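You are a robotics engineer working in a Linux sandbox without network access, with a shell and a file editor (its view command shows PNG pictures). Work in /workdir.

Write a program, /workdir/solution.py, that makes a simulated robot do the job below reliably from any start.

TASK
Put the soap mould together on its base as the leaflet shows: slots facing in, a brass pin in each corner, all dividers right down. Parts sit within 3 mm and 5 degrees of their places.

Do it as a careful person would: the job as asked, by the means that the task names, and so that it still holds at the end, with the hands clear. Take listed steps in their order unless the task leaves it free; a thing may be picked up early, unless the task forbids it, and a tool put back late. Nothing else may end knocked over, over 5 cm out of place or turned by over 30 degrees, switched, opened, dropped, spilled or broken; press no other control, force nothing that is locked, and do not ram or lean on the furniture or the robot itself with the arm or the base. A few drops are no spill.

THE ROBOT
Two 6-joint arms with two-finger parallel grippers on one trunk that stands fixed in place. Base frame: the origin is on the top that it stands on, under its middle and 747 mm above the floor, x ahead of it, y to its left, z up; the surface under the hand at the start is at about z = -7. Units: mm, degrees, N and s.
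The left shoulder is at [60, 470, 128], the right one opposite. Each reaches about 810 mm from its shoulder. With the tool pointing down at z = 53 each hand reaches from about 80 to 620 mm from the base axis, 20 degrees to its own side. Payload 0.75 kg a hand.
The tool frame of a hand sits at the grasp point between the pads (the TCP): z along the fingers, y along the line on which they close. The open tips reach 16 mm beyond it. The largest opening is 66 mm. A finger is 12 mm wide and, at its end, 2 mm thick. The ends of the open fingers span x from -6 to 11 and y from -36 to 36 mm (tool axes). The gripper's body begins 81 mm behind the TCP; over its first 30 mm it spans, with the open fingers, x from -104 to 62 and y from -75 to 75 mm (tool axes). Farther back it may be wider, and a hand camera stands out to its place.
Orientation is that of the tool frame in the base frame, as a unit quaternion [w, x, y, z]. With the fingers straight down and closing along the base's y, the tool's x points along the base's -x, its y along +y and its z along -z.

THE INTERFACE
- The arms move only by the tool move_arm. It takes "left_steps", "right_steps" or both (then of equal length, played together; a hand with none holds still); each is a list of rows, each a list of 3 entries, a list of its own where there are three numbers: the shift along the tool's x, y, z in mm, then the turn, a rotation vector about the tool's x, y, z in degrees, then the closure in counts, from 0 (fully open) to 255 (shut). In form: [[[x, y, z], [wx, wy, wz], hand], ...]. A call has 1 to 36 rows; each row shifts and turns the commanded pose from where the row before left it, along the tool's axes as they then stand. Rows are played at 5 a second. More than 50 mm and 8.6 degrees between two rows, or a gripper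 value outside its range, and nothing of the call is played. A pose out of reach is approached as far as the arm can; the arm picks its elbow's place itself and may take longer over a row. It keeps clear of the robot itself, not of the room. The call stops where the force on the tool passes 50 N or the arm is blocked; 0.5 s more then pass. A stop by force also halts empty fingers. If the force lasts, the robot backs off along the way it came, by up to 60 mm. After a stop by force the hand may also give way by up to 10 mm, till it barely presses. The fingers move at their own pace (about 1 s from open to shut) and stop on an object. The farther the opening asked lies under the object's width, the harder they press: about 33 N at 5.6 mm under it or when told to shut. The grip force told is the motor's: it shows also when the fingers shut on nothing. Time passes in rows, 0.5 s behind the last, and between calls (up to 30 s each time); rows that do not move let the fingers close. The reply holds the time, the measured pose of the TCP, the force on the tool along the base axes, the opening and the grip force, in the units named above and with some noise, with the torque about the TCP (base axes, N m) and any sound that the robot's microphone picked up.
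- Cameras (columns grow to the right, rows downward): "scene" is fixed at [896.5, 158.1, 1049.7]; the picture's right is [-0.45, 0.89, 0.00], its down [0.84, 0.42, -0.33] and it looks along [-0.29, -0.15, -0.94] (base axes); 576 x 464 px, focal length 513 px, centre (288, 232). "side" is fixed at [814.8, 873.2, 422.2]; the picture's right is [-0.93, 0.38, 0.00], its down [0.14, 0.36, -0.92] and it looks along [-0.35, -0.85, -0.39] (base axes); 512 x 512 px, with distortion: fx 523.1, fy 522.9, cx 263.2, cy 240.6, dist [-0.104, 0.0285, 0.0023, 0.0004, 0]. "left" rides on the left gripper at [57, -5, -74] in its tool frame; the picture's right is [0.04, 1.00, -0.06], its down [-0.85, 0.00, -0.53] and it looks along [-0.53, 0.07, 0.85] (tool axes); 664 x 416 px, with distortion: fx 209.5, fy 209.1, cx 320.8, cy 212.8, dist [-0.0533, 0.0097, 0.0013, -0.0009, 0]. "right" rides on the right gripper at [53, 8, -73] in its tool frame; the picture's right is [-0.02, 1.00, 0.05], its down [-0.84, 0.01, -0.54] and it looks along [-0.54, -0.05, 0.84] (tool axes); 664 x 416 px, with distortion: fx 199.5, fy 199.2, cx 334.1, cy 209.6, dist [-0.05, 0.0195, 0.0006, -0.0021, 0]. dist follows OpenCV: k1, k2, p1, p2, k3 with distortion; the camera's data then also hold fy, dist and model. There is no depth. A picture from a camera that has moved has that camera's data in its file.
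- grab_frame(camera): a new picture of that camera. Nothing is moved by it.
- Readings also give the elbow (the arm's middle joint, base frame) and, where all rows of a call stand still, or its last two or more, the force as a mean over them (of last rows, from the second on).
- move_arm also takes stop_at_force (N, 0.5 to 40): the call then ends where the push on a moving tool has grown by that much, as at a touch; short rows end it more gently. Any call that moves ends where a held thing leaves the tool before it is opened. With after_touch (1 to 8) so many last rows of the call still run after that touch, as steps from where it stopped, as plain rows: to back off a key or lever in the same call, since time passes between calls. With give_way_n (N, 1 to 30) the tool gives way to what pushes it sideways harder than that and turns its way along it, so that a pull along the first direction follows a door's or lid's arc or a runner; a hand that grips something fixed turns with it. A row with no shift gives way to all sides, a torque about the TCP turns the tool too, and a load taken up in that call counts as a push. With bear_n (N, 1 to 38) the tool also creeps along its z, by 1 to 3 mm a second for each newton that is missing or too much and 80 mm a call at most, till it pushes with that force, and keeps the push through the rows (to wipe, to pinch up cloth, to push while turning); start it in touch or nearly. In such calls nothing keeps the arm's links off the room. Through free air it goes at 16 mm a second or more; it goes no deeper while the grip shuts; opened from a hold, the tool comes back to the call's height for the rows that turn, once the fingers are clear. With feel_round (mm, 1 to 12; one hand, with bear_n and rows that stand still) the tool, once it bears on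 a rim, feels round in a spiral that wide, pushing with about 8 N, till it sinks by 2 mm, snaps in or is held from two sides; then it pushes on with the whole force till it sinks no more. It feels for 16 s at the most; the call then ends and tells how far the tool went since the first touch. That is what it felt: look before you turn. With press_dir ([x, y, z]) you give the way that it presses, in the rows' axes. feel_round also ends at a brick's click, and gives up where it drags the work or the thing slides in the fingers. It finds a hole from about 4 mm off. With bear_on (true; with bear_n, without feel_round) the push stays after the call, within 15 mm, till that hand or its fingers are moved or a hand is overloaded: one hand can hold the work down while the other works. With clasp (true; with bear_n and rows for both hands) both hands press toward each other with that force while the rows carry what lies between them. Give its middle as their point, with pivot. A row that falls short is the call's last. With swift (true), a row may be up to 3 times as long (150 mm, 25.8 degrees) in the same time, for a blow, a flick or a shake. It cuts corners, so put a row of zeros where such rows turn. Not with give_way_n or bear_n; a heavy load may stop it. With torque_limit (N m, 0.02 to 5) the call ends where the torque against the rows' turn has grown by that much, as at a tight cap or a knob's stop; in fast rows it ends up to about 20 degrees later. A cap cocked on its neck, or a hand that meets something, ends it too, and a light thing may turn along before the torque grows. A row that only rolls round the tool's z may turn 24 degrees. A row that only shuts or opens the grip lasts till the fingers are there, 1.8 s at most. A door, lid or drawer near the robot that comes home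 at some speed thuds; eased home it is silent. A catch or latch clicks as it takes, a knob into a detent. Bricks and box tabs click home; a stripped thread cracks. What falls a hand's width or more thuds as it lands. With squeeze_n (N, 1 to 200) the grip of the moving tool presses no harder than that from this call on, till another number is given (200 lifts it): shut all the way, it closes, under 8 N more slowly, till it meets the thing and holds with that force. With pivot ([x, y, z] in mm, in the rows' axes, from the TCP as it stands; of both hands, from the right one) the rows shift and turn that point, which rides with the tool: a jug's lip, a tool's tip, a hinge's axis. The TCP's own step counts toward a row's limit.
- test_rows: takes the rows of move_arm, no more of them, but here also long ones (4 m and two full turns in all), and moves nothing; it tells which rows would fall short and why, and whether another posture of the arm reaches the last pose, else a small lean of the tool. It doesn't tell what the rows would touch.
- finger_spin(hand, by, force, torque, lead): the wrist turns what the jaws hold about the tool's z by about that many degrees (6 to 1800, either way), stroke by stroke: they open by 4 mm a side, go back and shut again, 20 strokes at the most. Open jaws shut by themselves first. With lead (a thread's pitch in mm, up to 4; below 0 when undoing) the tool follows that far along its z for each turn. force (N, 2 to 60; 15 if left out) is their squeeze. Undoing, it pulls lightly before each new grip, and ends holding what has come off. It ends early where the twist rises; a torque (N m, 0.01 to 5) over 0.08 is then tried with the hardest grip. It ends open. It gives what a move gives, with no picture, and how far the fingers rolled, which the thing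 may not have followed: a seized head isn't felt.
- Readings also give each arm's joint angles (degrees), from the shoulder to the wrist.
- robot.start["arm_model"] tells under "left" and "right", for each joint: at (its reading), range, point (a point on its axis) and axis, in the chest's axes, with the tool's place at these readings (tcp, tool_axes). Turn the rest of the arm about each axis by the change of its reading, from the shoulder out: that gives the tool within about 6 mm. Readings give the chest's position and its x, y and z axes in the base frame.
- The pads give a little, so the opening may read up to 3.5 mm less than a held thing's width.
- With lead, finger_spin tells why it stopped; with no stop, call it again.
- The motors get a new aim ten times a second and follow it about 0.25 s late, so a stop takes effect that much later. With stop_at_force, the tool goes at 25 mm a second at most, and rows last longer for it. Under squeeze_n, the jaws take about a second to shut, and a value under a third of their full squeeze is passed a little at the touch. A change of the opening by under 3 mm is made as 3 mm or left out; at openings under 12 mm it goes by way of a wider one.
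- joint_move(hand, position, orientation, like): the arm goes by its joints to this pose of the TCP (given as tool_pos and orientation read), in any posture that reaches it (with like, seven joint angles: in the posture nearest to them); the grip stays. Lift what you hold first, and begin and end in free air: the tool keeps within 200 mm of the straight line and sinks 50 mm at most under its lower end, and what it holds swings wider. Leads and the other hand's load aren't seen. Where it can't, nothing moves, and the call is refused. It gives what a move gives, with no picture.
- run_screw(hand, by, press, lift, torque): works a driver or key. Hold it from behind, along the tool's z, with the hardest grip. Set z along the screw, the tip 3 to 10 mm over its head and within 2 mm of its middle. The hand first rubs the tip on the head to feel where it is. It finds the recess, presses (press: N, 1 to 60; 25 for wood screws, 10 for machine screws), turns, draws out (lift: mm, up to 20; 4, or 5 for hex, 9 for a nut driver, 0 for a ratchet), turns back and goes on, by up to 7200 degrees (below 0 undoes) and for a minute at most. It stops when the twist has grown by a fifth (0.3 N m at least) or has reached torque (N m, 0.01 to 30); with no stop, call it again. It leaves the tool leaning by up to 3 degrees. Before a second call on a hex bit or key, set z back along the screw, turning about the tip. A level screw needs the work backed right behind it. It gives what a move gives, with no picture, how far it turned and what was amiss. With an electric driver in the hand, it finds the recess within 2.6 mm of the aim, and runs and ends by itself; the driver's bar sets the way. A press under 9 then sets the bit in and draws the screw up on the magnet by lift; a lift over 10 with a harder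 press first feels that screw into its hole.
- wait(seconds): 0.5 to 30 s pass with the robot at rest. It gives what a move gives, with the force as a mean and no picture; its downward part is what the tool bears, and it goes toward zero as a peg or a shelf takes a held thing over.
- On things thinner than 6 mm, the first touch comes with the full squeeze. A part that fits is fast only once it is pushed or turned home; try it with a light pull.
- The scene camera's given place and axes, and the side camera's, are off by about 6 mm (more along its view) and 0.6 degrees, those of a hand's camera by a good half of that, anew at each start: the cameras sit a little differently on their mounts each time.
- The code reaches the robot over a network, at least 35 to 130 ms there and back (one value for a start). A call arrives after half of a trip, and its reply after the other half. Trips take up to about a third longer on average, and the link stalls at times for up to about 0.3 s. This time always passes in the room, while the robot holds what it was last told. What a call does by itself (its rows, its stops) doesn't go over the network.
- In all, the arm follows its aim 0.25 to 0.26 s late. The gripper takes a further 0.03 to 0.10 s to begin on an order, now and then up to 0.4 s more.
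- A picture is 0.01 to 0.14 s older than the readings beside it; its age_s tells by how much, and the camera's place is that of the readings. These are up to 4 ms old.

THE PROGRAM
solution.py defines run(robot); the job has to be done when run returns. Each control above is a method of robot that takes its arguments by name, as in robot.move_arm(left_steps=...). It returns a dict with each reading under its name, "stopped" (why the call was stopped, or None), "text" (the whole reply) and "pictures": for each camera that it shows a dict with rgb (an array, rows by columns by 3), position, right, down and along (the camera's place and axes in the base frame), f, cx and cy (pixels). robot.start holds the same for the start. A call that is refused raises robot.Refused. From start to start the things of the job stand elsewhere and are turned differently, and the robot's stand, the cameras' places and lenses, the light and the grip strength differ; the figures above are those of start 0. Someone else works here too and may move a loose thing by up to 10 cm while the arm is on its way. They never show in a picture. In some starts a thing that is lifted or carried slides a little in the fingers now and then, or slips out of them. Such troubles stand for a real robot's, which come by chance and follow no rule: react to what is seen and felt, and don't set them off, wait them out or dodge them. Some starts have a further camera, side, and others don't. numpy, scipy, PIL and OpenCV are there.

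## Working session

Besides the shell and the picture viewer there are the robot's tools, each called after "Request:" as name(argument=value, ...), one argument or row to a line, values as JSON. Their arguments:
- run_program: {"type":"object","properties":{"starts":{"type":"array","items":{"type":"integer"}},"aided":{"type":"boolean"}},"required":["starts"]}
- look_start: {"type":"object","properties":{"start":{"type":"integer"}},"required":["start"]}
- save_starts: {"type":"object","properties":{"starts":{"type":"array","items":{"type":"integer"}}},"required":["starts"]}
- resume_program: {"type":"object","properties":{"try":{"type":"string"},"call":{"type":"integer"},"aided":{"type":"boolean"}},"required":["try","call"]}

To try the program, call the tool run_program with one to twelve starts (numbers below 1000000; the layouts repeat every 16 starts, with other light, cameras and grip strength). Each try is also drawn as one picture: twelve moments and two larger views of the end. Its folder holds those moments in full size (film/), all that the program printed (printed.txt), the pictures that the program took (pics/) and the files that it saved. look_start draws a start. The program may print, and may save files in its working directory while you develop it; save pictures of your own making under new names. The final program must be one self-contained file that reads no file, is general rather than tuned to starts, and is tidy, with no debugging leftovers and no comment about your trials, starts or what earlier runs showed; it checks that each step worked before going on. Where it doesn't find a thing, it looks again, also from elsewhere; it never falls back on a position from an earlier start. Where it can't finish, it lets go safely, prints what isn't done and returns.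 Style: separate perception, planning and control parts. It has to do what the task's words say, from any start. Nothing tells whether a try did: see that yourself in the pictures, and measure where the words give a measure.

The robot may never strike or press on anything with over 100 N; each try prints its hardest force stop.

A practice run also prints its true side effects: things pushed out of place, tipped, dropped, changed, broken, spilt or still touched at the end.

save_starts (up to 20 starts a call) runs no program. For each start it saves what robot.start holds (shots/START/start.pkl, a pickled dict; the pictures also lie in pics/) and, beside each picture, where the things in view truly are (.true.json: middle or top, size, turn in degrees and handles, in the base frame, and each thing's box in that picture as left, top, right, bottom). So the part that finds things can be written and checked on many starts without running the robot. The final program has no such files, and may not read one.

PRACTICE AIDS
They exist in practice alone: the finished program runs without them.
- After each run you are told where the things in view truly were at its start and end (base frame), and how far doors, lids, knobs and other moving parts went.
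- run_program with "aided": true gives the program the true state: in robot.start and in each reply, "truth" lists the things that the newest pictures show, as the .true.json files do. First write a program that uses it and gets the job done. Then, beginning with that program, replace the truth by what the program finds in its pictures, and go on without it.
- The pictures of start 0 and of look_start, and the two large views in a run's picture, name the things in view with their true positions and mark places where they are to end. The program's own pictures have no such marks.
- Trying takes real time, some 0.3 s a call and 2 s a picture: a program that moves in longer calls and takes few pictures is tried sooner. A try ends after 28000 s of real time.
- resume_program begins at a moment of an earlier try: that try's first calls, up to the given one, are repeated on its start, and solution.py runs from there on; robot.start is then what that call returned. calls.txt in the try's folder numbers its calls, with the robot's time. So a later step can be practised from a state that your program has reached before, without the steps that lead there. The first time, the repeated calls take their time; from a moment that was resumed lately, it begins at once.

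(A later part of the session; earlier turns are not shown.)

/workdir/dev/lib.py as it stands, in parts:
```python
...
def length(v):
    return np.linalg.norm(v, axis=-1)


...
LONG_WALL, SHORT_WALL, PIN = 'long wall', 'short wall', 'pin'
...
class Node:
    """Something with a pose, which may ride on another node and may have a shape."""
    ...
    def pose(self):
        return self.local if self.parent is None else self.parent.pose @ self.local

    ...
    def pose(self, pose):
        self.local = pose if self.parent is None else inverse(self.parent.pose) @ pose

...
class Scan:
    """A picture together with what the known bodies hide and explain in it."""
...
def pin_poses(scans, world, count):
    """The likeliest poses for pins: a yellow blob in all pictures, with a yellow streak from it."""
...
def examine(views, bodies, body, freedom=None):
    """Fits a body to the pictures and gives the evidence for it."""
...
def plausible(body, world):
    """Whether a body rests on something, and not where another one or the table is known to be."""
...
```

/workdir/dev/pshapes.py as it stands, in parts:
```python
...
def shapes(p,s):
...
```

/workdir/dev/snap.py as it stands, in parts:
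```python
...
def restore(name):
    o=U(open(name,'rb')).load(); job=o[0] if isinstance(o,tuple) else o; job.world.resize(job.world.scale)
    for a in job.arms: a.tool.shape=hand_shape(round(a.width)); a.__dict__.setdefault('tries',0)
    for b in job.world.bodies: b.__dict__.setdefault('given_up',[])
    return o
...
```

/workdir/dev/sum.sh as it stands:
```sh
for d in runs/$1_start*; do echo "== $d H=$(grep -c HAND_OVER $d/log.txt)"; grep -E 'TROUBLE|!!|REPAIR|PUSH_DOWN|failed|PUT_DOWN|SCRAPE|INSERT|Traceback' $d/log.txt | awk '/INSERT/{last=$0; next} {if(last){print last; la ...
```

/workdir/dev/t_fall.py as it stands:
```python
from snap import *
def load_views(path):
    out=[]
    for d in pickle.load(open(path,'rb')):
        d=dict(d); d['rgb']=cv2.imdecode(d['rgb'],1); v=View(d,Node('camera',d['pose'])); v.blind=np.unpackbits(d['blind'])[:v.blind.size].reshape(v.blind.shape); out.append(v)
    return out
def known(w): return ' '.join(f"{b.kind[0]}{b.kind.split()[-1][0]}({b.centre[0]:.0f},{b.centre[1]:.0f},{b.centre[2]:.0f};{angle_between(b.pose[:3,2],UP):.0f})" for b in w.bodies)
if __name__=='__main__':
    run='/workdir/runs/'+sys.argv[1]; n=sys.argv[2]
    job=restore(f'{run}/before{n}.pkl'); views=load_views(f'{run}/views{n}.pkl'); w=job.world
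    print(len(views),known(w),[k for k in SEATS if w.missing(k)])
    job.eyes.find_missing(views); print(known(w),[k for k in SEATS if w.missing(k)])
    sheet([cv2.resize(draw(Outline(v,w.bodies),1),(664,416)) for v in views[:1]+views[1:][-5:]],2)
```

Request:
run_program(
  starts=[48,50,53,54,57,58,61,75],
)

```text
start 48: the program ran to its end; ended at 1735 s after 905 calls; force stops 0; side effects: none; picture: runs/027_start48/film.png
truly, at the start (base frame, mm): soap mould base middle [542.0, -18.0, 15.0], turned 31.0 degrees; long mould wall middle [552.0, -437.0, 31.0], turned 19.0 degrees; short mould wall middle [503.0, -290.0, 31.0], turned 19.0 degrees; long mould wall middle [535.0, -388.0, 31.0], turned 19.0 degrees; short mould wall middle [486.0, -242.0, 31.0], turned 19.0 degrees; long divider middle [519.0, -339.0, 28.0], turned 19.0 degrees; cross divider middle [324.0, 297.0, 38.0], turned -87.0 degrees; brass corner pin middle [621.0, 251.0, 5.0], turned -113.0 degrees; cross divider middle [390.0, 293.0, 38.0], turned -86.0 degrees; brass corner pin middle [553.0, 277.0, 44.0], turned 94.0 degrees; cross divider middle [438.0, 297.0, 38.0], turned -86.0 degrees; brass corner pin middle [549.0, 331.0, 44.0], turned 94.0 degrees; cross divider middle [487.0, 300.0, 38.0], turned -86.0 degrees; brass corner pin middle [558.0, 417.0, 0.0], turned 61.0 degrees; soap mould leaflet middle [203.0, -33.0, 126.0], turned 104.0 degrees; divider board middle [449.0, 297.0, 15.0], turned 94.0 degrees
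truly, at the end (base frame, mm): soap mould base middle [497.0, -14.0, 15.0], turned 48.0 degrees; long mould wall middle [438.0, 39.0, 53.0], turned -132.0 degrees; short mould wall middle [410.0, -110.0, 53.0], turned -42.0 degrees; long mould wall middle [557.0, -66.0, 53.0], turned 48.0 degrees; short mould wall middle [584.0, 83.0, 53.0], turned 138.0 degrees; long divider middle [497.0, -13.0, 56.0], turned 48.0 degrees; cross divider middle [546.0, 41.0, 66.0], turned 138.0 degrees; brass corner pin middle [470.0, -163.0, 56.0], turned 156.0 degrees; cross divider middle [513.0, 5.0, 66.0], turned 138.0 degrees; brass corner pin middle [351.0, -57.0, 56.0], turned 89.0 degrees; cross divider middle [480.0, -31.0, 66.0], turned -41.0 degrees; brass corner pin middle [525.0, 137.0, 56.0], turned 127.0 degrees; cross divider middle [448.0, -67.0, 66.0], turned -42.0 degrees; brass corner pin middle [644.0, 30.0, 56.0], turned -168.0 degrees; mould wall board middle [519.0, -340.0, 7.0], turned 109.0 degrees; divider board middle [448.0, 297.0, 15.0], turned 94.0 degrees
The mould is assembled.

start 50: the program ran to its end; ended at 1628 s after 883 calls; force stops 0; side effects: none; picture: runs/027_start50/film.png
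truly, at the start (base frame, mm): soap mould base middle [494.0, -83.0, 21.0], turned -103.0 degrees; long mould wall middle [441.0, -486.0, 37.0], turned -12.0 degrees; short mould wall middle [474.0, -335.0, 37.0], turned -12.0 degrees; long mould wall middle [452.0, -436.0, 37.0], turned -12.0 degrees; short mould wall middle [485.0, -285.0, 37.0], turned -12.0 degrees; long divider middle [463.0, -386.0, 34.0], turned -12.0 degrees; cross divider middle [432.0, 252.0, 44.0], turned -105.0 degrees; brass corner pin middle [566.0, 112.0, 16.0], turned 134.0 degrees; cross divider middle [466.0, 254.0, 44.0], turned -102.0 degrees; brass corner pin middle [625.0, 172.0, 50.0], turned 75.0 degrees; cross divider middle [525.0, 226.0, 44.0], turned -105.0 degrees; brass corner pin middle [618.0, 235.0, 19.0], turned -13.0 degrees; cross divider middle [578.0, 215.0, 44.0], turned -112.0 degrees; brass corner pin middle [627.0, 302.0, 16.0], turned 160.0 degrees; soap mould leaflet middle [182.0, 5.0, 132.0], turned 71.0 degrees; mould wall board middle [463.0, -386.0, 13.0], turned 78.0 degrees
truly, at the end (base frame, mm): soap mould base middle [478.0, -75.0, 21.0], turned -109.0 degrees; long mould wall middle [553.0, -101.0, 59.0], turned 71.0 degrees; short mould wall middle [520.0, 48.0, 59.0], turned 161.0 degrees; long mould wall middle [402.0, -50.0, 59.0], turned -109.0 degrees; short mould wall middle [436.0, -198.0, 59.0], turned -19.0 degrees; long divider middle [477.0, -75.0, 62.0], turned 71.0 degrees; cross divider middle [469.0, -98.0, 72.0], turned 161.0 degrees; brass corner pin middle [360.0, -172.0, 62.0], turned -16.0 degrees; cross divider middle [501.0, -6.0, 72.0], turned -19.0 degrees; brass corner pin middle [444.0, 74.0, 62.0], turned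 -51.0 degrees; cross divider middle [485.0, -52.0, 72.0], turned -19.0 degrees; brass corner pin middle [511.0, -223.0, 62.0], turned -34.0 degrees; cross divider middle [453.0, -144.0, 72.0], turned 161.0 degrees; brass corner pin middle [595.0, 22.0, 62.0], turned 38.0 degrees; mould wall board middle [463.0, -386.0, 13.0], turned 78.0 degrees
The mould is assembled.

start 53: the program ran to its end; ended at 1944 s after 1027 calls; force stops 0; side effects: none; picture: runs/027_start53/film.png
truly, at the start (base frame, mm): soap mould base middle [487.0, 46.0, 15.0], turned 7.0 degrees; long mould wall middle [471.0, -345.0, 30.0], turned 11.0 degrees; short mould wall middle [445.0, -207.0, 30.0], turned 11.0 degrees; long mould wall middle [462.0, -299.0, 30.0], turned 11.0 degrees; short mould wall middle [436.0, -161.0, 30.0], turned 11.0 degrees; long divider middle [454.0, -253.0, 28.0], turned 11.0 degrees; cross divider middle [376.0, 343.0, 37.0], turned 83.0 degrees; brass corner pin middle [545.0, 219.0, 12.0], turned 56.0 degrees; cross divider middle [436.0, 332.0, 37.0], turned 65.0 degrees; brass corner pin middle [572.0, 280.0, 42.0], turned 83.0 degrees; cross divider middle [485.0, 314.0, 37.0], turned -97.0 degrees; brass corner pin middle [541.0, 340.0, 14.0], turned -174.0 degrees; cross divider middle [514.0, 312.0, 37.0], turned -97.0 degrees; brass corner pin middle [539.0, 401.0, 11.0], turned -3.0 degrees; soap mould leaflet middle [177.0, -1.0, 129.0], turned 90.0 degrees; divider board middle [483.0, 316.0, 15.0], turned 83.0 degrees
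truly, at the end (base frame, mm): soap mould base middle [475.0, 10.0, 15.0], turned 25.0 degrees; long mould wall middle [445.0, 76.0, 51.0], turned -155.0 degrees; short mould wall middle [583.0, 60.0, 51.0], turned 115.0 degrees; long mould wall middle [505.0, -56.0, 51.0], turned 25.0 degrees; short mould wall middle [367.0, -40.0, 51.0], turned -65.0 degrees; long divider middle [475.0, 10.0, 53.0], turned 25.0 degrees; cross divider middle [455.0, 1.0, 62.0], turned 115.0 degrees; brass corner pin middle [552.0, 126.0, 53.0], turned -158.0 degrees; cross divider middle [415.0, -18.0, 62.0], turned -65.0 degrees; brass corner pin middle [337.0, 26.0, 53.0], turned -136.0 degrees; cross divider middle [495.0, 19.0, 62.0], turned -65.0 degrees; brass corner pin middle [613.0, -6.0, 53.0], turned 112.0 degrees; cross divider middle [535.0, 38.0, 62.0], turned 115.0 degrees; brass corner pin middle [399.0, -106.0, 53.0], turned 119.0 degrees; divider board middle [461.0, 316.0, 15.0], turned 85.0 degrees
The mould is assembled.

start 54: the program ran to its end; ended at 1250 s after 677 calls; force stops 0; side effects: none; picture: runs/027_start54/film.png
truly, at the start (base frame, mm): soap mould base middle [507.0, -58.0, 13.0], turned 60.0 degrees; long mould wall middle [434.0, -461.0, 28.0], turned -13.0 degrees; short mould wall middle [467.0, -319.0, 28.0], turned 168.0 degrees; long mould wall middle [445.0, -414.0, 28.0], turned -13.0 degrees; short mould wall middle [478.0, -272.0, 28.0], turned -13.0 degrees; long divider middle [456.0, -366.0, 26.0], turned -13.0 degrees; cross divider middle [418.0, 258.0, 35.0], turned -102.0 degrees; brass corner pin middle [639.0, 112.0, 0.0], turned -87.0 degrees; cross divider middle [476.0, 246.0,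 35.0], turned -100.0 degrees; brass corner pin middle [621.0, 193.0, 41.0], turned 79.0 degrees; cross divider middle [503.0, 244.0, 35.0], turned -101.0 degrees; brass corner pin middle [630.0, 243.0, 41.0], turned 79.0 degrees; cross divider middle [566.0, 229.0, 35.0], turned -101.0 degrees; brass corner pin middle [638.0, 392.0, 0.0], turned -112.0 degrees; soap mould leaflet middle [159.0, -53.0, 126.0], turned 81.0 degrees; mould wall board middle [456.0, -366.0, 6.0], turned 77.0 degrees
truly, at the end (base frame, mm): soap mould base middle [468.0, -46.0, 13.0], turned 39.0 degrees; long mould wall middle [420.0, 11.0, 50.0], turned -141.0 degrees; short mould wall middle [373.0, -124.0, 50.0], turned -51.0 degrees; long mould wall middle [515.0, -105.0, 50.0], turned 39.0 degrees; short mould wall middle [563.0, 31.0, 50.0], turned 129.0 degrees; long divider middle [468.0, -47.0, 52.0], turned 39.0 degrees; cross divider middle [521.0, -3.0, 61.0], turned 129.0 degrees; brass corner pin middle [611.0, -27.0, 52.0], turned -178.0 degrees; cross divider middle [485.0, -32.0, 61.0], turned 129.0 degrees; brass corner pin middle [515.0, 89.0, 52.0], turned 39.0 degrees; cross divider middle [450.0, -61.0, 61.0], turned 129.0 degrees; brass corner pin middle [326.0, -66.0, 52.0], turned 6.0 degrees; cross divider middle [415.0, -90.0, 61.0], turned -51.0 degrees; brass corner pin middle [421.0, -182.0, 52.0], turned -118.0 degrees; mould wall board middle [456.0, -367.0, 6.0], turned 77.0 degrees
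The mould is assembled.

start 57: the program ran to its end; ended at 1385 s after 768 calls; force stops 0; side effects: none; picture: runs/027_start57/film.png
truly, at the start (base frame, mm): soap mould base middle [448.0, 0.0, 15.0], turned 87.0 degrees; long mould wall middle [435.0, -391.0, 29.0], turned -7.0 degrees; short mould wall middle [442.0, -253.0, 29.0], turned -6.0 degrees; long mould wall middle [432.0, -344.0, 29.0], turned -6.0 degrees; short mould wall middle [447.0, -207.0, 29.0], turned -6.0 degrees; long divider middle [437.0, -304.0, 27.0], turned -13.0 degrees; cross divider middle [417.0, 338.0, 35.0], turned -102.0 degrees; brass corner pin middle [659.0, 231.0, 1.0], turned -179.0 degrees; cross divider middle [453.0, 326.0, 35.0], turned -114.0 degrees; brass corner pin middle [601.0, 244.0, 41.0], turned 35.0 degrees; cross divider middle [509.0, 293.0, 35.0], turned 75.0 degrees; brass corner pin middle [585.0, 287.0, 13.0], turned -58.0 degrees; cross divider middle [551.0, 282.0, 35.0], turned 75.0 degrees; brass corner pin middle [624.0, 337.0, 41.0], turned 75.0 degrees; soap mould leaflet middle [187.0, -29.0, 128.0], turned 86.0 degrees; divider board middle [519.0, 291.0, 15.0], turned 75.0 degrees
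truly, at the end (base frame, mm): soap mould base middle [424.0, 16.0, 15.0], turned 73.0 degrees; long mould wall middle [492.0, -5.0, 49.0], turned 73.0 degrees; short mould wall middle [390.0, -95.0, 49.0], turned -17.0 degrees; long mould wall middle [356.0, 37.0, 49.0], turned -107.0 degrees; short mould wall middle [459.0, 127.0, 49.0], turned 163.0 degrees; long divider middle [424.0, 16.0, 52.0], turned 73.0 degrees; cross divider middle [418.0, -4.0, 60.0], turned -17.0 degrees; brass corner pin middle [458.0, -116.0, 52.0], turned 46.0 degrees; cross divider middle [405.0, -46.0, 60.0], turned -17.0 degrees; brass corner pin middle [391.0, 148.0, 52.0], turned 101.0 degrees; cross divider middle [443.0, 78.0, 60.0], turned -17.0 degrees; brass corner pin middle [527.0, 106.0, 52.0], turned -63.0 degrees; cross divider middle [430.0, 37.0, 60.0], turned -17.0 degrees; brass corner pin middle [322.0, -74.0, 52.0], turned -62.0 degrees; mould wall board middle [436.0, -300.0, 8.0], turned 83.0 degrees
The mould is assembled.

start 58: the program ran to its end; ended at 1420 s after 781 calls; force stops 0; side effects: none; picture: runs/027_start58/film.png
truly, at the start (base frame, mm): soap mould base middle [500.0, -178.0, 17.0], turned -111.0 degrees; long mould wall middle [361.0, -539.0, 31.0], turned -16.0 degrees; short mould wall middle [398.0, -407.0, 31.0], turned -16.0 degrees; long mould wall middle [373.0, -495.0, 31.0], turned -16.0 degrees; short mould wall middle [410.0, -363.0, 31.0], turned -16.0 degrees; long divider middle [385.0, -451.0, 29.0], turned -16.0 degrees; cross divider middle [427.0, 107.0, 38.0], turned 91.0 degrees; brass corner pin middle [614.0, 39.0, 43.0], turned 91.0 degrees; cross divider middle [470.0, 108.0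, 38.0], turned 91.0 degrees; brass corner pin middle [613.0, 86.0, 43.0], turned 91.0 degrees; cross divider middle [513.0, 108.0, 38.0], turned 91.0 degrees; brass corner pin middle [611.0, 135.0, 43.0], turned 91.0 degrees; cross divider middle [556.0, 106.0, 38.0], turned 91.0 degrees; brass corner pin middle [570.0, 135.0, 37.0], turned -19.0 degrees; soap mould leaflet middle [180.0, -60.0, 131.0], turned 75.0 degrees; mould wall board middle [385.0, -451.0, 10.0], turned 74.0 degrees
truly, at the end (base frame, mm): soap mould base middle [500.0, -178.0, 17.0], turned -111.0 degrees; long mould wall middle [566.0, -204.0, 51.0], turned 69.0 degrees; short mould wall middle [541.0, -70.0, 51.0], turned 159.0 degrees; long mould wall middle [434.0, -152.0, 51.0], turned -111.0 degrees; short mould wall middle [459.0, -286.0, 51.0], turned -21.0 degrees; long divider middle [500.0, -178.0, 54.0], turned -111.0 degrees; cross divider middle [477.0, -239.0, 62.0], turned -21.0 degrees; brass corner pin middle [525.0, -311.0, 54.0], turned -13.0 degrees; cross divider middle [523.0, -118.0, 62.0], turned -21.0 degrees; brass corner pin middle [607.0, -96.0, 54.0], turned 8.0 degrees; cross divider middle [493.0, -198.0, 62.0], turned -21.0 degrees; brass corner pin middle [393.0, -260.0, 54.0], turned 55.0 degrees; cross divider middle [508.0, -159.0, 62.0], turned -21.0 degrees; brass corner pin middle [475.0, -45.0, 54.0], turned -28.0 degrees; mould wall board middle [385.0, -453.0, 10.0], turned 74.0 degrees
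The mould is assembled.

start 61: the program ran to its end; ended at 1558 s after 813 calls; force stops 0; side effects: none; picture: runs/027_start61/film.png
truly, at the start (base frame, mm): soap mould base middle [511.0, -71.0, 16.0], turned -23.0 degrees; long mould wall middle [446.0, -449.0, 31.0], turned -8.0 degrees; short mould wall middle [466.0, -302.0, 31.0], turned -8.0 degrees; long mould wall middle [453.0, -400.0, 31.0], turned -8.0 degrees; short mould wall middle [472.0, -253.0, 31.0], turned -7.0 degrees; long divider middle [459.0, -351.0, 29.0], turned -8.0 degrees; cross divider middle [439.0, 230.0, 38.0], turned -84.0 degrees; brass corner pin middle [544.0, 112.0, 2.0], turned -119.0 degrees; cross divider middle [479.0, 227.0, 38.0], turned -91.0 degrees; brass corner pin middle [649.0, 190.0, 44.0], turned 102.0 degrees; cross divider middle [511.0, 227.0, 38.0], turned -89.0 degrees; brass corner pin middle [633.0, 249.0, 44.0], turned 129.0 degrees; cross divider middle [572.0, 225.0, 38.0], turned 111.0 degrees; brass corner pin middle [634.0, 302.0, 44.0], turned 89.0 degrees; soap mould leaflet middle [178.0, 20.0, 128.0], turned 78.0 degrees; mould wall board middle [459.0, -351.0, 9.0], turned 82.0 degrees
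truly, at the end (base frame, mm): soap mould base middle [474.0, -71.0, 16.0], turned -12.0 degrees; long mould wall middle [458.0, -146.0, 53.0], turned -12.0 degrees; short mould wall middle [596.0, -97.0, 53.0], turned 78.0 degrees; long mould wall middle [490.0, 4.0, 53.0], turned 168.0 degrees; short mould wall middle [351.0, -46.0, 53.0], turned -102.0 degrees; long divider middle [474.0, -71.0, 56.0], turned 168.0 degrees; cross divider middle [405.0, -57.0, 65.0], turned -102.0 degrees; brass corner pin middle [580.0, -172.0, 56.0], turned 64.0 degrees; cross divider middle [543.0, -85.0, 65.0], turned -102.0 degrees; brass corner pin middle [368.0, 29.0, 56.0], turned 153.0 degrees; cross divider middle [451.0, -67.0, 65.0], turned -102.0 degrees; brass corner pin middle [612.0, -22.0, 56.0], turned 169.0 degrees; cross divider middle [498.0, -76.0, 65.0], turned 78.0 degrees; brass corner pin middle [335.0, -121.0, 56.0], turned 70.0 degrees; mould wall board middle [459.0, -351.0, 9.0], turned 82.0 degrees
The mould is assembled.

start 75: the program ran to its end; ended at 1695 s after 662 calls; force stops 0; side effects: none; picture: runs/027_start75/film.png
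truly, at the start (base frame, mm): soap mould base middle [495.0, -72.0, 18.0], turned 0.0 degrees; long mould wall middle [506.0, -453.0, 32.0], turned 6.0 degrees; short mould wall middle [491.0, -317.0, 32.0], turned 6.0 degrees; long mould wall middle [501.0, -408.0, 32.0], turned 6.0 degrees; short mould wall middle [487.0, -271.0, 32.0], turned 6.0 degrees; long divider middle [489.0, -376.0, 30.0], turned 6.0 degrees; cross divider middle [442.0, 220.0, 38.0], turned -97.0 degrees; brass corner pin middle [644.0, 96.0, 5.0], turned -61.0 degrees; cross divider middle [485.0, 215.0, 38.0], turned -97.0 degrees; brass corner pin middle [624.0, 176.0, 44.0], turned 83.0 degrees; cross divider middle [527.0, 210.0, 38.0], turned -97.0 degrees; brass corner pin middle [630.0, 221.0, 44.0], turned 157.0 degrees; cross divider middle [550.0, 219.0, 38.0], turned 81.0 degrees; brass corner pin middle [627.0, 278.0, 40.0], turned -114.0 degrees; soap mould leaflet middle [193.0, -84.0, 131.0], turned 79.0 degrees; mould wall board middle [496.0, -362.0, 11.0], turned 96.0 degrees
truly, at the end (base frame, mm): soap mould base middle [460.0, -66.0, 18.0], turned -11.0 degrees; long mould wall middle [473.0, 3.0, 52.0], turned 169.0 degrees; short mould wall middle [347.0, -45.0, 52.0], turned -101.0 degrees; long mould wall middle [447.0, -136.0, 52.0], turned -11.0 degrees; short mould wall middle [574.0, -88.0, 52.0], turned 79.0 degrees; long divider middle [489.0, -377.0, 30.0], turned 6.0 degrees; cross divider middle [442.0, 220.0, 38.0], turned -97.0 degrees; brass corner pin middle [587.0, -18.0, 54.0], turned -6.0 degrees; cross divider middle [485.0, 215.0, 38.0], turned -97.0 degrees; brass corner pin middle [360.0, 24.0, 54.0], turned -15.0 degrees; cross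 divider middle [527.0, 210.0, 38.0], turned -97.0 degrees; brass corner pin middle [334.0, -114.0, 54.0], turned 68.0 degrees; cross divider middle [550.0, 219.0, 38.0], turned 81.0 degrees; brass corner pin middle [627.0, 278.0, 40.0], turned -114.0 degrees; mould wall board middle [496.0, -364.0, 11.0], turned 96.0 degrees
Giving up: no pin is seen.
Not done: a pin is not in its place; a long divider is not in its place; a cross divider is not in its place; a cross divider is not in its place; a cross divider is not in its place; a cross divider is not in its place
```

```bash
cd /workdir; bash dev/sum.sh 027 | cut -c1-200; grep -h -E 'DRAG left pin board' -A6 runs/027_*/log.txt | cut -c1-170; cat dev/t_end.py | head -20
```

```text
== runs/027_start48 H=6
 257   514  INSERT left seat(pin -121,-74)
 290   568    TROUBLE the pin is not seen where it should be
 500   920  INSERT right seat(long divider 0,0)
 536   982 REPAIR seat(long divider 0,0)
 558  1027  INSERT left seat(cross divider -68,0)
 583  1070     failed
 631  1142  INSERT left seat(cross divider -23,0)
 635  1154   TROUBLE the cross divider is not seen where it should be
 698  1283  INSERT left seat(cross divider 23,0)
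 715  1310    TROUBLE the cross divider is not seen where it should be
 727  1350  INSERT left seat(cross divider 23,0)
 734  1374    TROUBLE the left arm cannot go straight there
 816  1544  INSERT left seat(cross divider 23,0)
 820  1554   TROUBLE the cross divider is not seen where it should be
 905  1735 END cpu 316 lw[0.3 0.1 0.3] lw[0.8 0.2 0.6] sw[0.5 0.0 0.9] sw[0.4 0.3 0.3] pp[1.2 -0.1 0.0] pp[1.0 1.0 0.0] pp[0.6 1.2 0.0] pp[0.3 0.4 0.0] ld[0.7 0.4 0.2] cd[1.2 1.8 1.1] cd[0.5 1.3 0.8] 
== runs/027_start50 H=5
 363   684  INSERT right seat(pin 121,-74)
 375   703     failed
 387   714     failed
 432   781 PUT_DOWN left [220.0 310.0 -3.1]/0/0
 579  1043  INSERT left seat(cross divider -68,0)
 605  1087     failed
 608  1091    TROUBLE the left arm cannot go straight there
 622  1139  PUT_DOWN left [220.0 290.0 -3.1]/180/0
 883  1628 END cpu 299 lw[0.3 0.3 0.7] lw[1.4 0.3 0.5] sw[0.7 0.5 0.2] sw[0.9 0.2 0.5] pp[1.0 0.6 0.0] pp[1.3 0.6 0.0] pp[1.0 -0.1 0.0] pp[1.1 0.2 0.0] ld[0.6 0.7 0.1] cd[1.4 0.8 0.5] cd[1.3 1.3 0.9] 
== runs/027_start53 H=3
 262   530  INSERT left seat(pin 121,-74)
 273   557     failed
 283   566     failed
 294   576     failed
 391   748  INSERT right seat(pin 121,74)
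 402   771     failed
 413   781     failed
 428   795     failed
 439   805     failed
 442   806   TROUBLE the pin does not go in
 454   850  INSERT right seat(pin 121,74)
 474   889     failed
 495   908     failed
 510   923     failed
 519   931     failed
 522   932   TROUBLE the pin does not go in
 534   976  INSERT right seat(pin 121,74)
 551  1013     failed
 562  1024     failed
 603  1088    TROUBLE something is in the way of the pin
 626  1142    TROUBLE something is in the way of the pin
 649  1203    TROUBLE something is in the way of the pin
 668  1260    TROUBLE something is in the way of the pin
 842  1567  INSERT left seat(cross divider 68,0)
 889  1646    TROUBLE the cross divider is not seen where it should be
 914  1707  INSERT left seat(cross divider -23,0)
 942  1751   TROUBLE no cross divider can be reached
1027  1944 END cpu 323 lw[1.0 0.8 0.6] lw[0.9 0.5 0.3] sw[0.7 0.2 0.3] sw[0.8 -0.2 0.5] pp[0.8 -0.2 0.0] pp[1.0 0.0 0.0] pp[0.3 0.4 0.0] pp[0.6 0.9 0.0] ld[0.4 0.4 0.1] cd[1.0 0.4 0.3] cd[1.2 0.6 0.2]
== runs/027_start54 H=3
 677  1250 END cpu 206 lw[0.8 0.4 0.3] lw[1.8 0.4 0.5] sw[0.6 0.5 0.2] sw[1.1 -0.4 0.8] pp[0.8 0.5 0.0] pp[1.7 0.2 0.0] pp[0.3 0.4 0.0] pp[1.1 0.8 0.0] ld[1.0 0.7 0.2] cd[1.3 -0.0 0.2] cd[1.2 0.0 0.2]
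== runs/027_start57 H=2
  85   244  INSERT right seat(long wall 0,74)
 103   271    SCRAPE
 298   588  INSERT left seat(pin -121,74)
 309   608     failed
 355   674 PUT_DOWN left [220.0 270.0 -6.2]/0/0
 473   875  INSERT right seat(long divider 0,0)
 525   952    TROUBLE the long divider is not seen where it should be
 546  1000  INSERT left seat(long divider 0,0)
 581  1054 REPAIR seat(long divider 0,0)
 768  1385 END cpu 282 lw[0.7 0.6 0.3] lw[1.0 -0.0 0.5] sw[0.9 -0.3 0.4] sw[0.3 0.9 0.3] pp[1.4 -0.1 0.0] pp[0.4 -0.0 0.0] pp[1.2 0.5 0.0] pp[0.5 0.4 0.0] ld[0.2 -0.4 0.1] cd[0.7 0.7 0.6] cd[0.8 0.6 0
== runs/027_start58 H=5
  56   161  INSERT right seat(long wall 0,74)
  78   200    TROUBLE the long wall is not seen where it should be
 283   532  INSERT right seat(pin -121,-74)
 327   610  PUT_DOWN left [186.4 270.0 -0.7]/180/83
 367   694  INSERT right seat(pin -121,74)
 408   763  PUT_DOWN left [186.4 270.0 -0.7]/180/83
 675  1217  INSERT right seat(cross divider 68,0)
 708  1277 REPAIR seat(cross divider 68,0)
 781  1420 END cpu 252 lw[1.1 -0.1 0.8] lw[0.6 0.1 0.2] sw[0.4 0.1 0.4] sw[0.7 -0.2 0.4] pp[0.7 0.2 0.0] pp[0.2 -0.1 0.0] pp[0.5 0.9 0.0] pp[0.5 1.1 0.0] ld[1.1 -0.0 0.0] cd[1.0 0.2 0.3] cd[1.2 0.1 0.
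== runs/027_start61 H=5
 225   479  INSERT left seat(pin 121,-74)
 277   555    !! stopped in row 6 (left hand): the held thing left the tool; the commanded pose is now the measured one
 277   555    TROUBLE the left arm stopped: stopped in row 6 (left hand): the held thing left the tool; the commanded pose is now 
 305   623  INSERT left seat(pin 121,74)
 311   642   TROUBLE the base is not seen where it should be
 324   686  INSERT left seat(pin 121,74)
 331   714   TROUBLE the short wall is not seen where it should be
 764  1464  INSERT right seat(cross divider -23,0)
 803  1533 REPAIR seat(cross divider -68,0)
 813  1558 END cpu 302 lw[1.2 0.3 0.4] lw[1.2 1.3 0.6] sw[0.5 -0.2 0.5] sw[0.6 0.7 0.3] pp[1.2 0.8 0.0] pp[0.6 0.4 0.0] pp[0.4 0.3 0.0] pp[0.5 0.4 0.0] ld[0.7 1.2 0.4] cd[1.5 0.8 0.4] cd[1.9 -0.5 0.2]
== runs/027_start75 H=3
 297   653  INSERT left seat(pin -121,74)
 301   665    TROUBLE the pin has turned in the fingers
 382   873  INSERT left seat(pin 121,74)
 416   926  TROUBLE no pin is seen
 471  1089  INSERT left seat(pin -121,-74)
 499  1130  TROUBLE no pin is seen
 540  1266  TROUBLE no pin is seen
 580  1403  TROUBLE no pin is seen
 620  1541  TROUBLE no pin is seen
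 661  1685  TROUBLE no pin is seen
 662  1695 END cpu 361 lw[1.5 -0.7 0.7] lw[0.6 -0.3 0.2] sw[0.0 -0.0 0.0] sw[0.1 -0.0 0.1] pp[0.7 -0.6 0.0] pp[0.0 -0.3 0.0] pp- pp[1.0 0.2 0.0] ld- cd- cd- cd- cd-
 382   722  DRAG left pin board@[532.4 237.5 12.3] [35.4 44.1 18.5]/90/180 16.1839801656624 [501.0 250.0 3.1]/-4/0
 385   738   o070 ev 0.44 0.56 d [-0.0 0.5 -0.0 -0.0 0.0 -0.0] r 1
 393   752   o071 ev 0.41 0.62 d [0.2 0.2 -0.0 0.0 0.0 0.1] r 2
 393   752 FETCH pin
 393   752  PICK cost 6.6
 393   752   PICK left pin@[640.5 114.1 -2.6] g(pad[-3.0 -0.0 30.1] z[0.9 0.0 -0.5] x[0.5 -0.0 0.9] w5.7)
 395   762    o072 ev 0.93 0.65 d [-0.1 -0.3 -0.1 -0.3 -0.5 -0.1] r 2
# python t_end.py RUN x y z [x y z...]: crops of the last hand pictures round points in the base's frame
from snap import *
run='/workdir/runs/'+sys.argv[1]; job=restore(jobs(run)[-1]); w=job.world; P=np.array(sys.argv[2:],float).reshape(-1,3)
fs=sorted(glob.glob(run+'/pics/*t.png'),key=lambda f:int(os.path.basename(f).split('_')[0]))[-8:]
sheet([cv2.imread(f)[:300] for f in fs],2)
```

```bash
cd /workdir && ls runs/027_start75/views*; cat dev/at.py; cd dev; export OMP_NUM_THREADS=1; python at.py 027_start75:$(ls ../runs/027_start75/views* | sed 's/.*views//;s/.pkl//' | sort -n | sed -n 2p):627,278,40
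```

```text
runs/027_start75/views313.pkl
runs/027_start75/views319.pkl
runs/027_start75/views326.pkl
runs/027_start75/views333.pkl
runs/027_start75/views340.pkl
runs/027_start75/views427.pkl
runs/027_start75/views434.pkl
runs/027_start75/views442.pkl
runs/027_start75/views449.pkl
runs/027_start75/views45.pkl
runs/027_start75/views459.pkl
runs/027_start75/views509.pkl
runs/027_start75/views516.pkl
runs/027_start75/views523.pkl
runs/027_start75/views531.pkl
runs/027_start75/views540.pkl
runs/027_start75/views550.pkl
runs/027_start75/views557.pkl
runs/027_start75/views564.pkl
runs/027_start75/views57.pkl
runs/027_start75/views571.pkl
runs/027_start75/views580.pkl
runs/027_start75/views590.pkl
runs/027_start75/views597.pkl
runs/027_start75/views604.pkl
runs/027_start75/views611.pkl
runs/027_start75/views620.pkl
runs/027_start75/views63.pkl
runs/027_start75/views630.pkl
runs/027_start75/views637.pkl
runs/027_start75/views644.pkl
runs/027_start75/views652.pkl
runs/027_start75/views661.pkl
runs/027_start75/views70.pkl
runs/027_start75/views77.pkl
runs/027_start75/views86.pkl
# python at.py RUN:N:x,y,z ... : the 4 closest views of a point, one row each
from t_fall import *
ims=[]
for a in sys.argv[1:]:
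    r,n,p=a.split(':'); p=np.array(eval(p),float); views=load_views(f'/workdir/runs/{r}/views{n}.pkl')
    vs=sorted([v for v in views if v.sees(v.project(p))],key=lambda v:length(v.eye-p))[:4]
    row=[]
    for v in vs:
        rad=int(75*v.focal[0]/length(v.eye-p))+1; row.append(cv2.resize(around(v.rgb[...,::-1].astype(np.uint8),v.project(p),rad,1),(340,340),interpolation=cv2.INTER_CUBIC))
    ims+=row+[row[0]*0]*(4-len(row))
sheet(ims,4)
```

View /workdir/v/a.png

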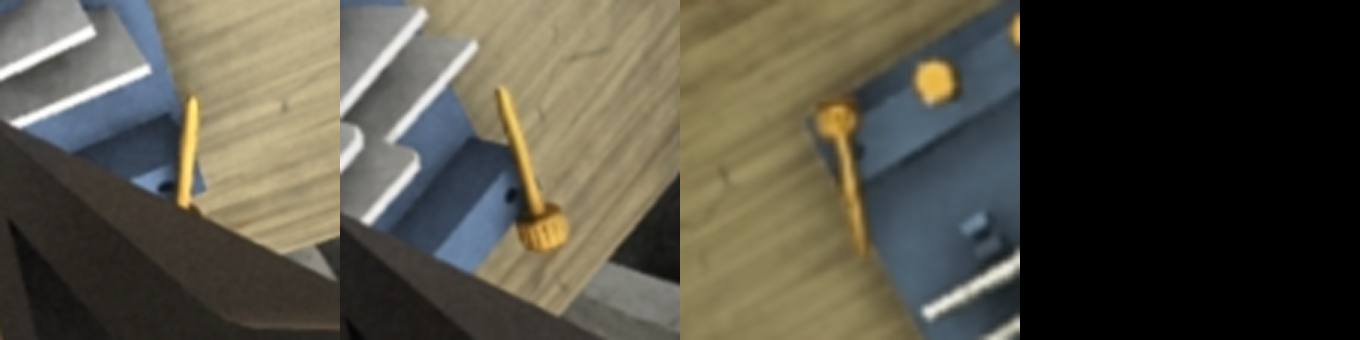

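```bash
cd /workdir/dev; export OMP_NUM_THREADS=1 OPENBLAS_NUM_THREADS=1; cat t_fall.py | head -12; cat > t_pin9.py <<'E'
from t_fall import *
run,n=sys.argv[1],sys.argv[2]; P=np.array(eval(sys.argv[3]),float)
job=restore(f'/workdir/runs/{run}/before{n}.pkl'); views=load_views(f'/workdir/runs/{run}/views{n}.pkl'); w=job.world
scans=[Scan(v,w.bodies) for v in views]
for m,p in pin_poses(scans,w,14):
    b=Node(PIN,p,w.shapes[PIN]); c=b.centre; p0=plausible(b,w); e=examine(views,w.bodies,b)
    print(f'{m:.2f}',c,p[:3,2],p0,f'{e:.2f}',b.centre,b.pose[:3,2],plausible(b,w),'<<<' if length(c-P)<40 else '')
E
python t_pin9.py 027_start75 57 627,278,40;  python t_pin9.py 027_start75 516 627,278,40 | grep '<<<'
```

```text
from snap import *
def load_views(path):
    out=[]
    for d in pickle.load(open(path,'rb')):
        d=dict(d); d['rgb']=cv2.imdecode(d['rgb'],1); v=View(d,Node('camera',d['pose'])); v.blind=np.unpackbits(d['blind'])[:v.blind.size].reshape(v.blind.shape); out.append(v)
    return out
def known(w): return ' '.join(f"{b.kind[0]}{b.kind.split()[-1][0]}({b.centre[0]:.0f},{b.centre[1]:.0f},{b.centre[2]:.0f};{angle_between(b.pose[:3,2],UP):.0f})" for b in w.bodies)
if __name__=='__main__':
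    run='/workdir/runs/'+sys.argv[1]; n=sys.argv[2]
    job=restore(f'{run}/before{n}.pkl'); views=load_views(f'{run}/views{n}.pkl'); w=job.world
    print(len(views),known(w),[k for k in SEATS if w.missing(k)])
    job.eyes.find_missing(views); print(known(w),[k for k in SEATS if w.missing(k)])
0.63 [635.4 175.5  47.8] [-0.5  0.2  0.9] True 0.64 [637.3 173.5  48.0] [-0.5  0.2  0.9] True 
0.79 [625.6 282.2  41.5] [ 0.8 -0.5  0.3] False 0.92 [625.6 281.1  44.0] [ 0.9 -0.5  0.2] False <<<
0.60 [621.4 274.7  49.7] [ 0.1 -0.7  0.7] False 0.44 [615.4 276.7  50.9] [ 0.2 -0.7  0.7] False <<<
0.55 [607.8 187.0  69.6] [ 0.9 -0.4 -0.3] False 0.27 [609.0 186.1  73.9] [ 0.9 -0.3 -0.3] False 
0.51 [638.9 174.0  45.5] [ 0.9 -0.4 -0.2] False 0.39 [639.4 173.3  48.4] [ 0.9 -0.4 -0.1] False 
0.64 [633.3 281.4  40.6] [ 1.0 -0.3 -0.0] False 0.82 [628.2 280.8  43.2] [ 0.9 -0.4  0.2] False <<<
0.54 [627.0 179.4  59.2] [-0.7  0.3  0.7] False 0.36 [627.7 176.9  61.1] [-0.6  0.3  0.7] False 
0.49 [655.4 166.8  33.7] [ 0.9 -0.4 -0.2] False 0.37 [655.8 166.2  36.2] [ 0.9 -0.4 -0.1] False 
0.52 [657.0 281.0  34.6] [ 0.9  0.2 -0.4] False 0.34 [658.2 279.5  36.5] [ 0.9  0.2 -0.4] False <<<
0.43 [672.0 159.1  17.0] [ 0.9 -0.4  0.1] True 0.23 [672.0 159.0  19.2] [ 0.9 -0.4  0.1] True 
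0.38 [666.8 294.0  19.1] [ 1.0 -0.2  0.0] False 0.31 [665.2 290.0  23.3] [ 1.0 -0.2 -0.1] False 
0.65 [629.6 222.5  95.5] [ 0.1  0.1 -1.0] False 0.00 [631.2 222.8  95.7] [ 0.1  0.1 -1.0] False 
0.29 [696.6 148.4  22.4] [ 0.9 -0.1 -0.3] True 0.06 [694.5 143.1  19.3] [ 0.9 -0.2 -0.4] True 
0.58 [634.7 186.7  39.5] [ 0.1  0.0 -1.0] True 0.41 [631.4 179.0  39.3] [ 0.1  0.2 -1.0] True 
0.78 [628.1 281.5  39.6] [ 0.8 -0.5  0.3] False 0.93 [626.7 281.0  42.5] [ 0.9 -0.4  0.2] False <<<
0.57 [618.8 263.7  61.3] [-0.6 -0.4  0.6] False 0.35 [619.8 263.3  61.6] [-0.6 -0.4  0.7] False <<<
0.64 [623.9 278.1  44.6] [ 0.4 -0.7  0.6] False 0.71 [624.3 280.8  43.3] [ 0.7 -0.5  0.4] False <<<
0.68 [633.7 281.1  38.4] [ 0.9 -0.4  0.1] False 0.88 [628.3 281.0  41.8] [ 0.9 -0.4  0.2] False <<<
0.53 [648.3 278.8  37.1] [ 1.0 -0.1 -0.2] False 0.41 [647.9 279.9  37.8] [ 1.0 -0.0 -0.2] False <<<
0.41 [623.5 288.9  30.0] [ 0.9 -0.2 -0.3] True 0.52 [626.4 283.4  38.9] [ 1.0 -0.3 -0.0] False <<<
```

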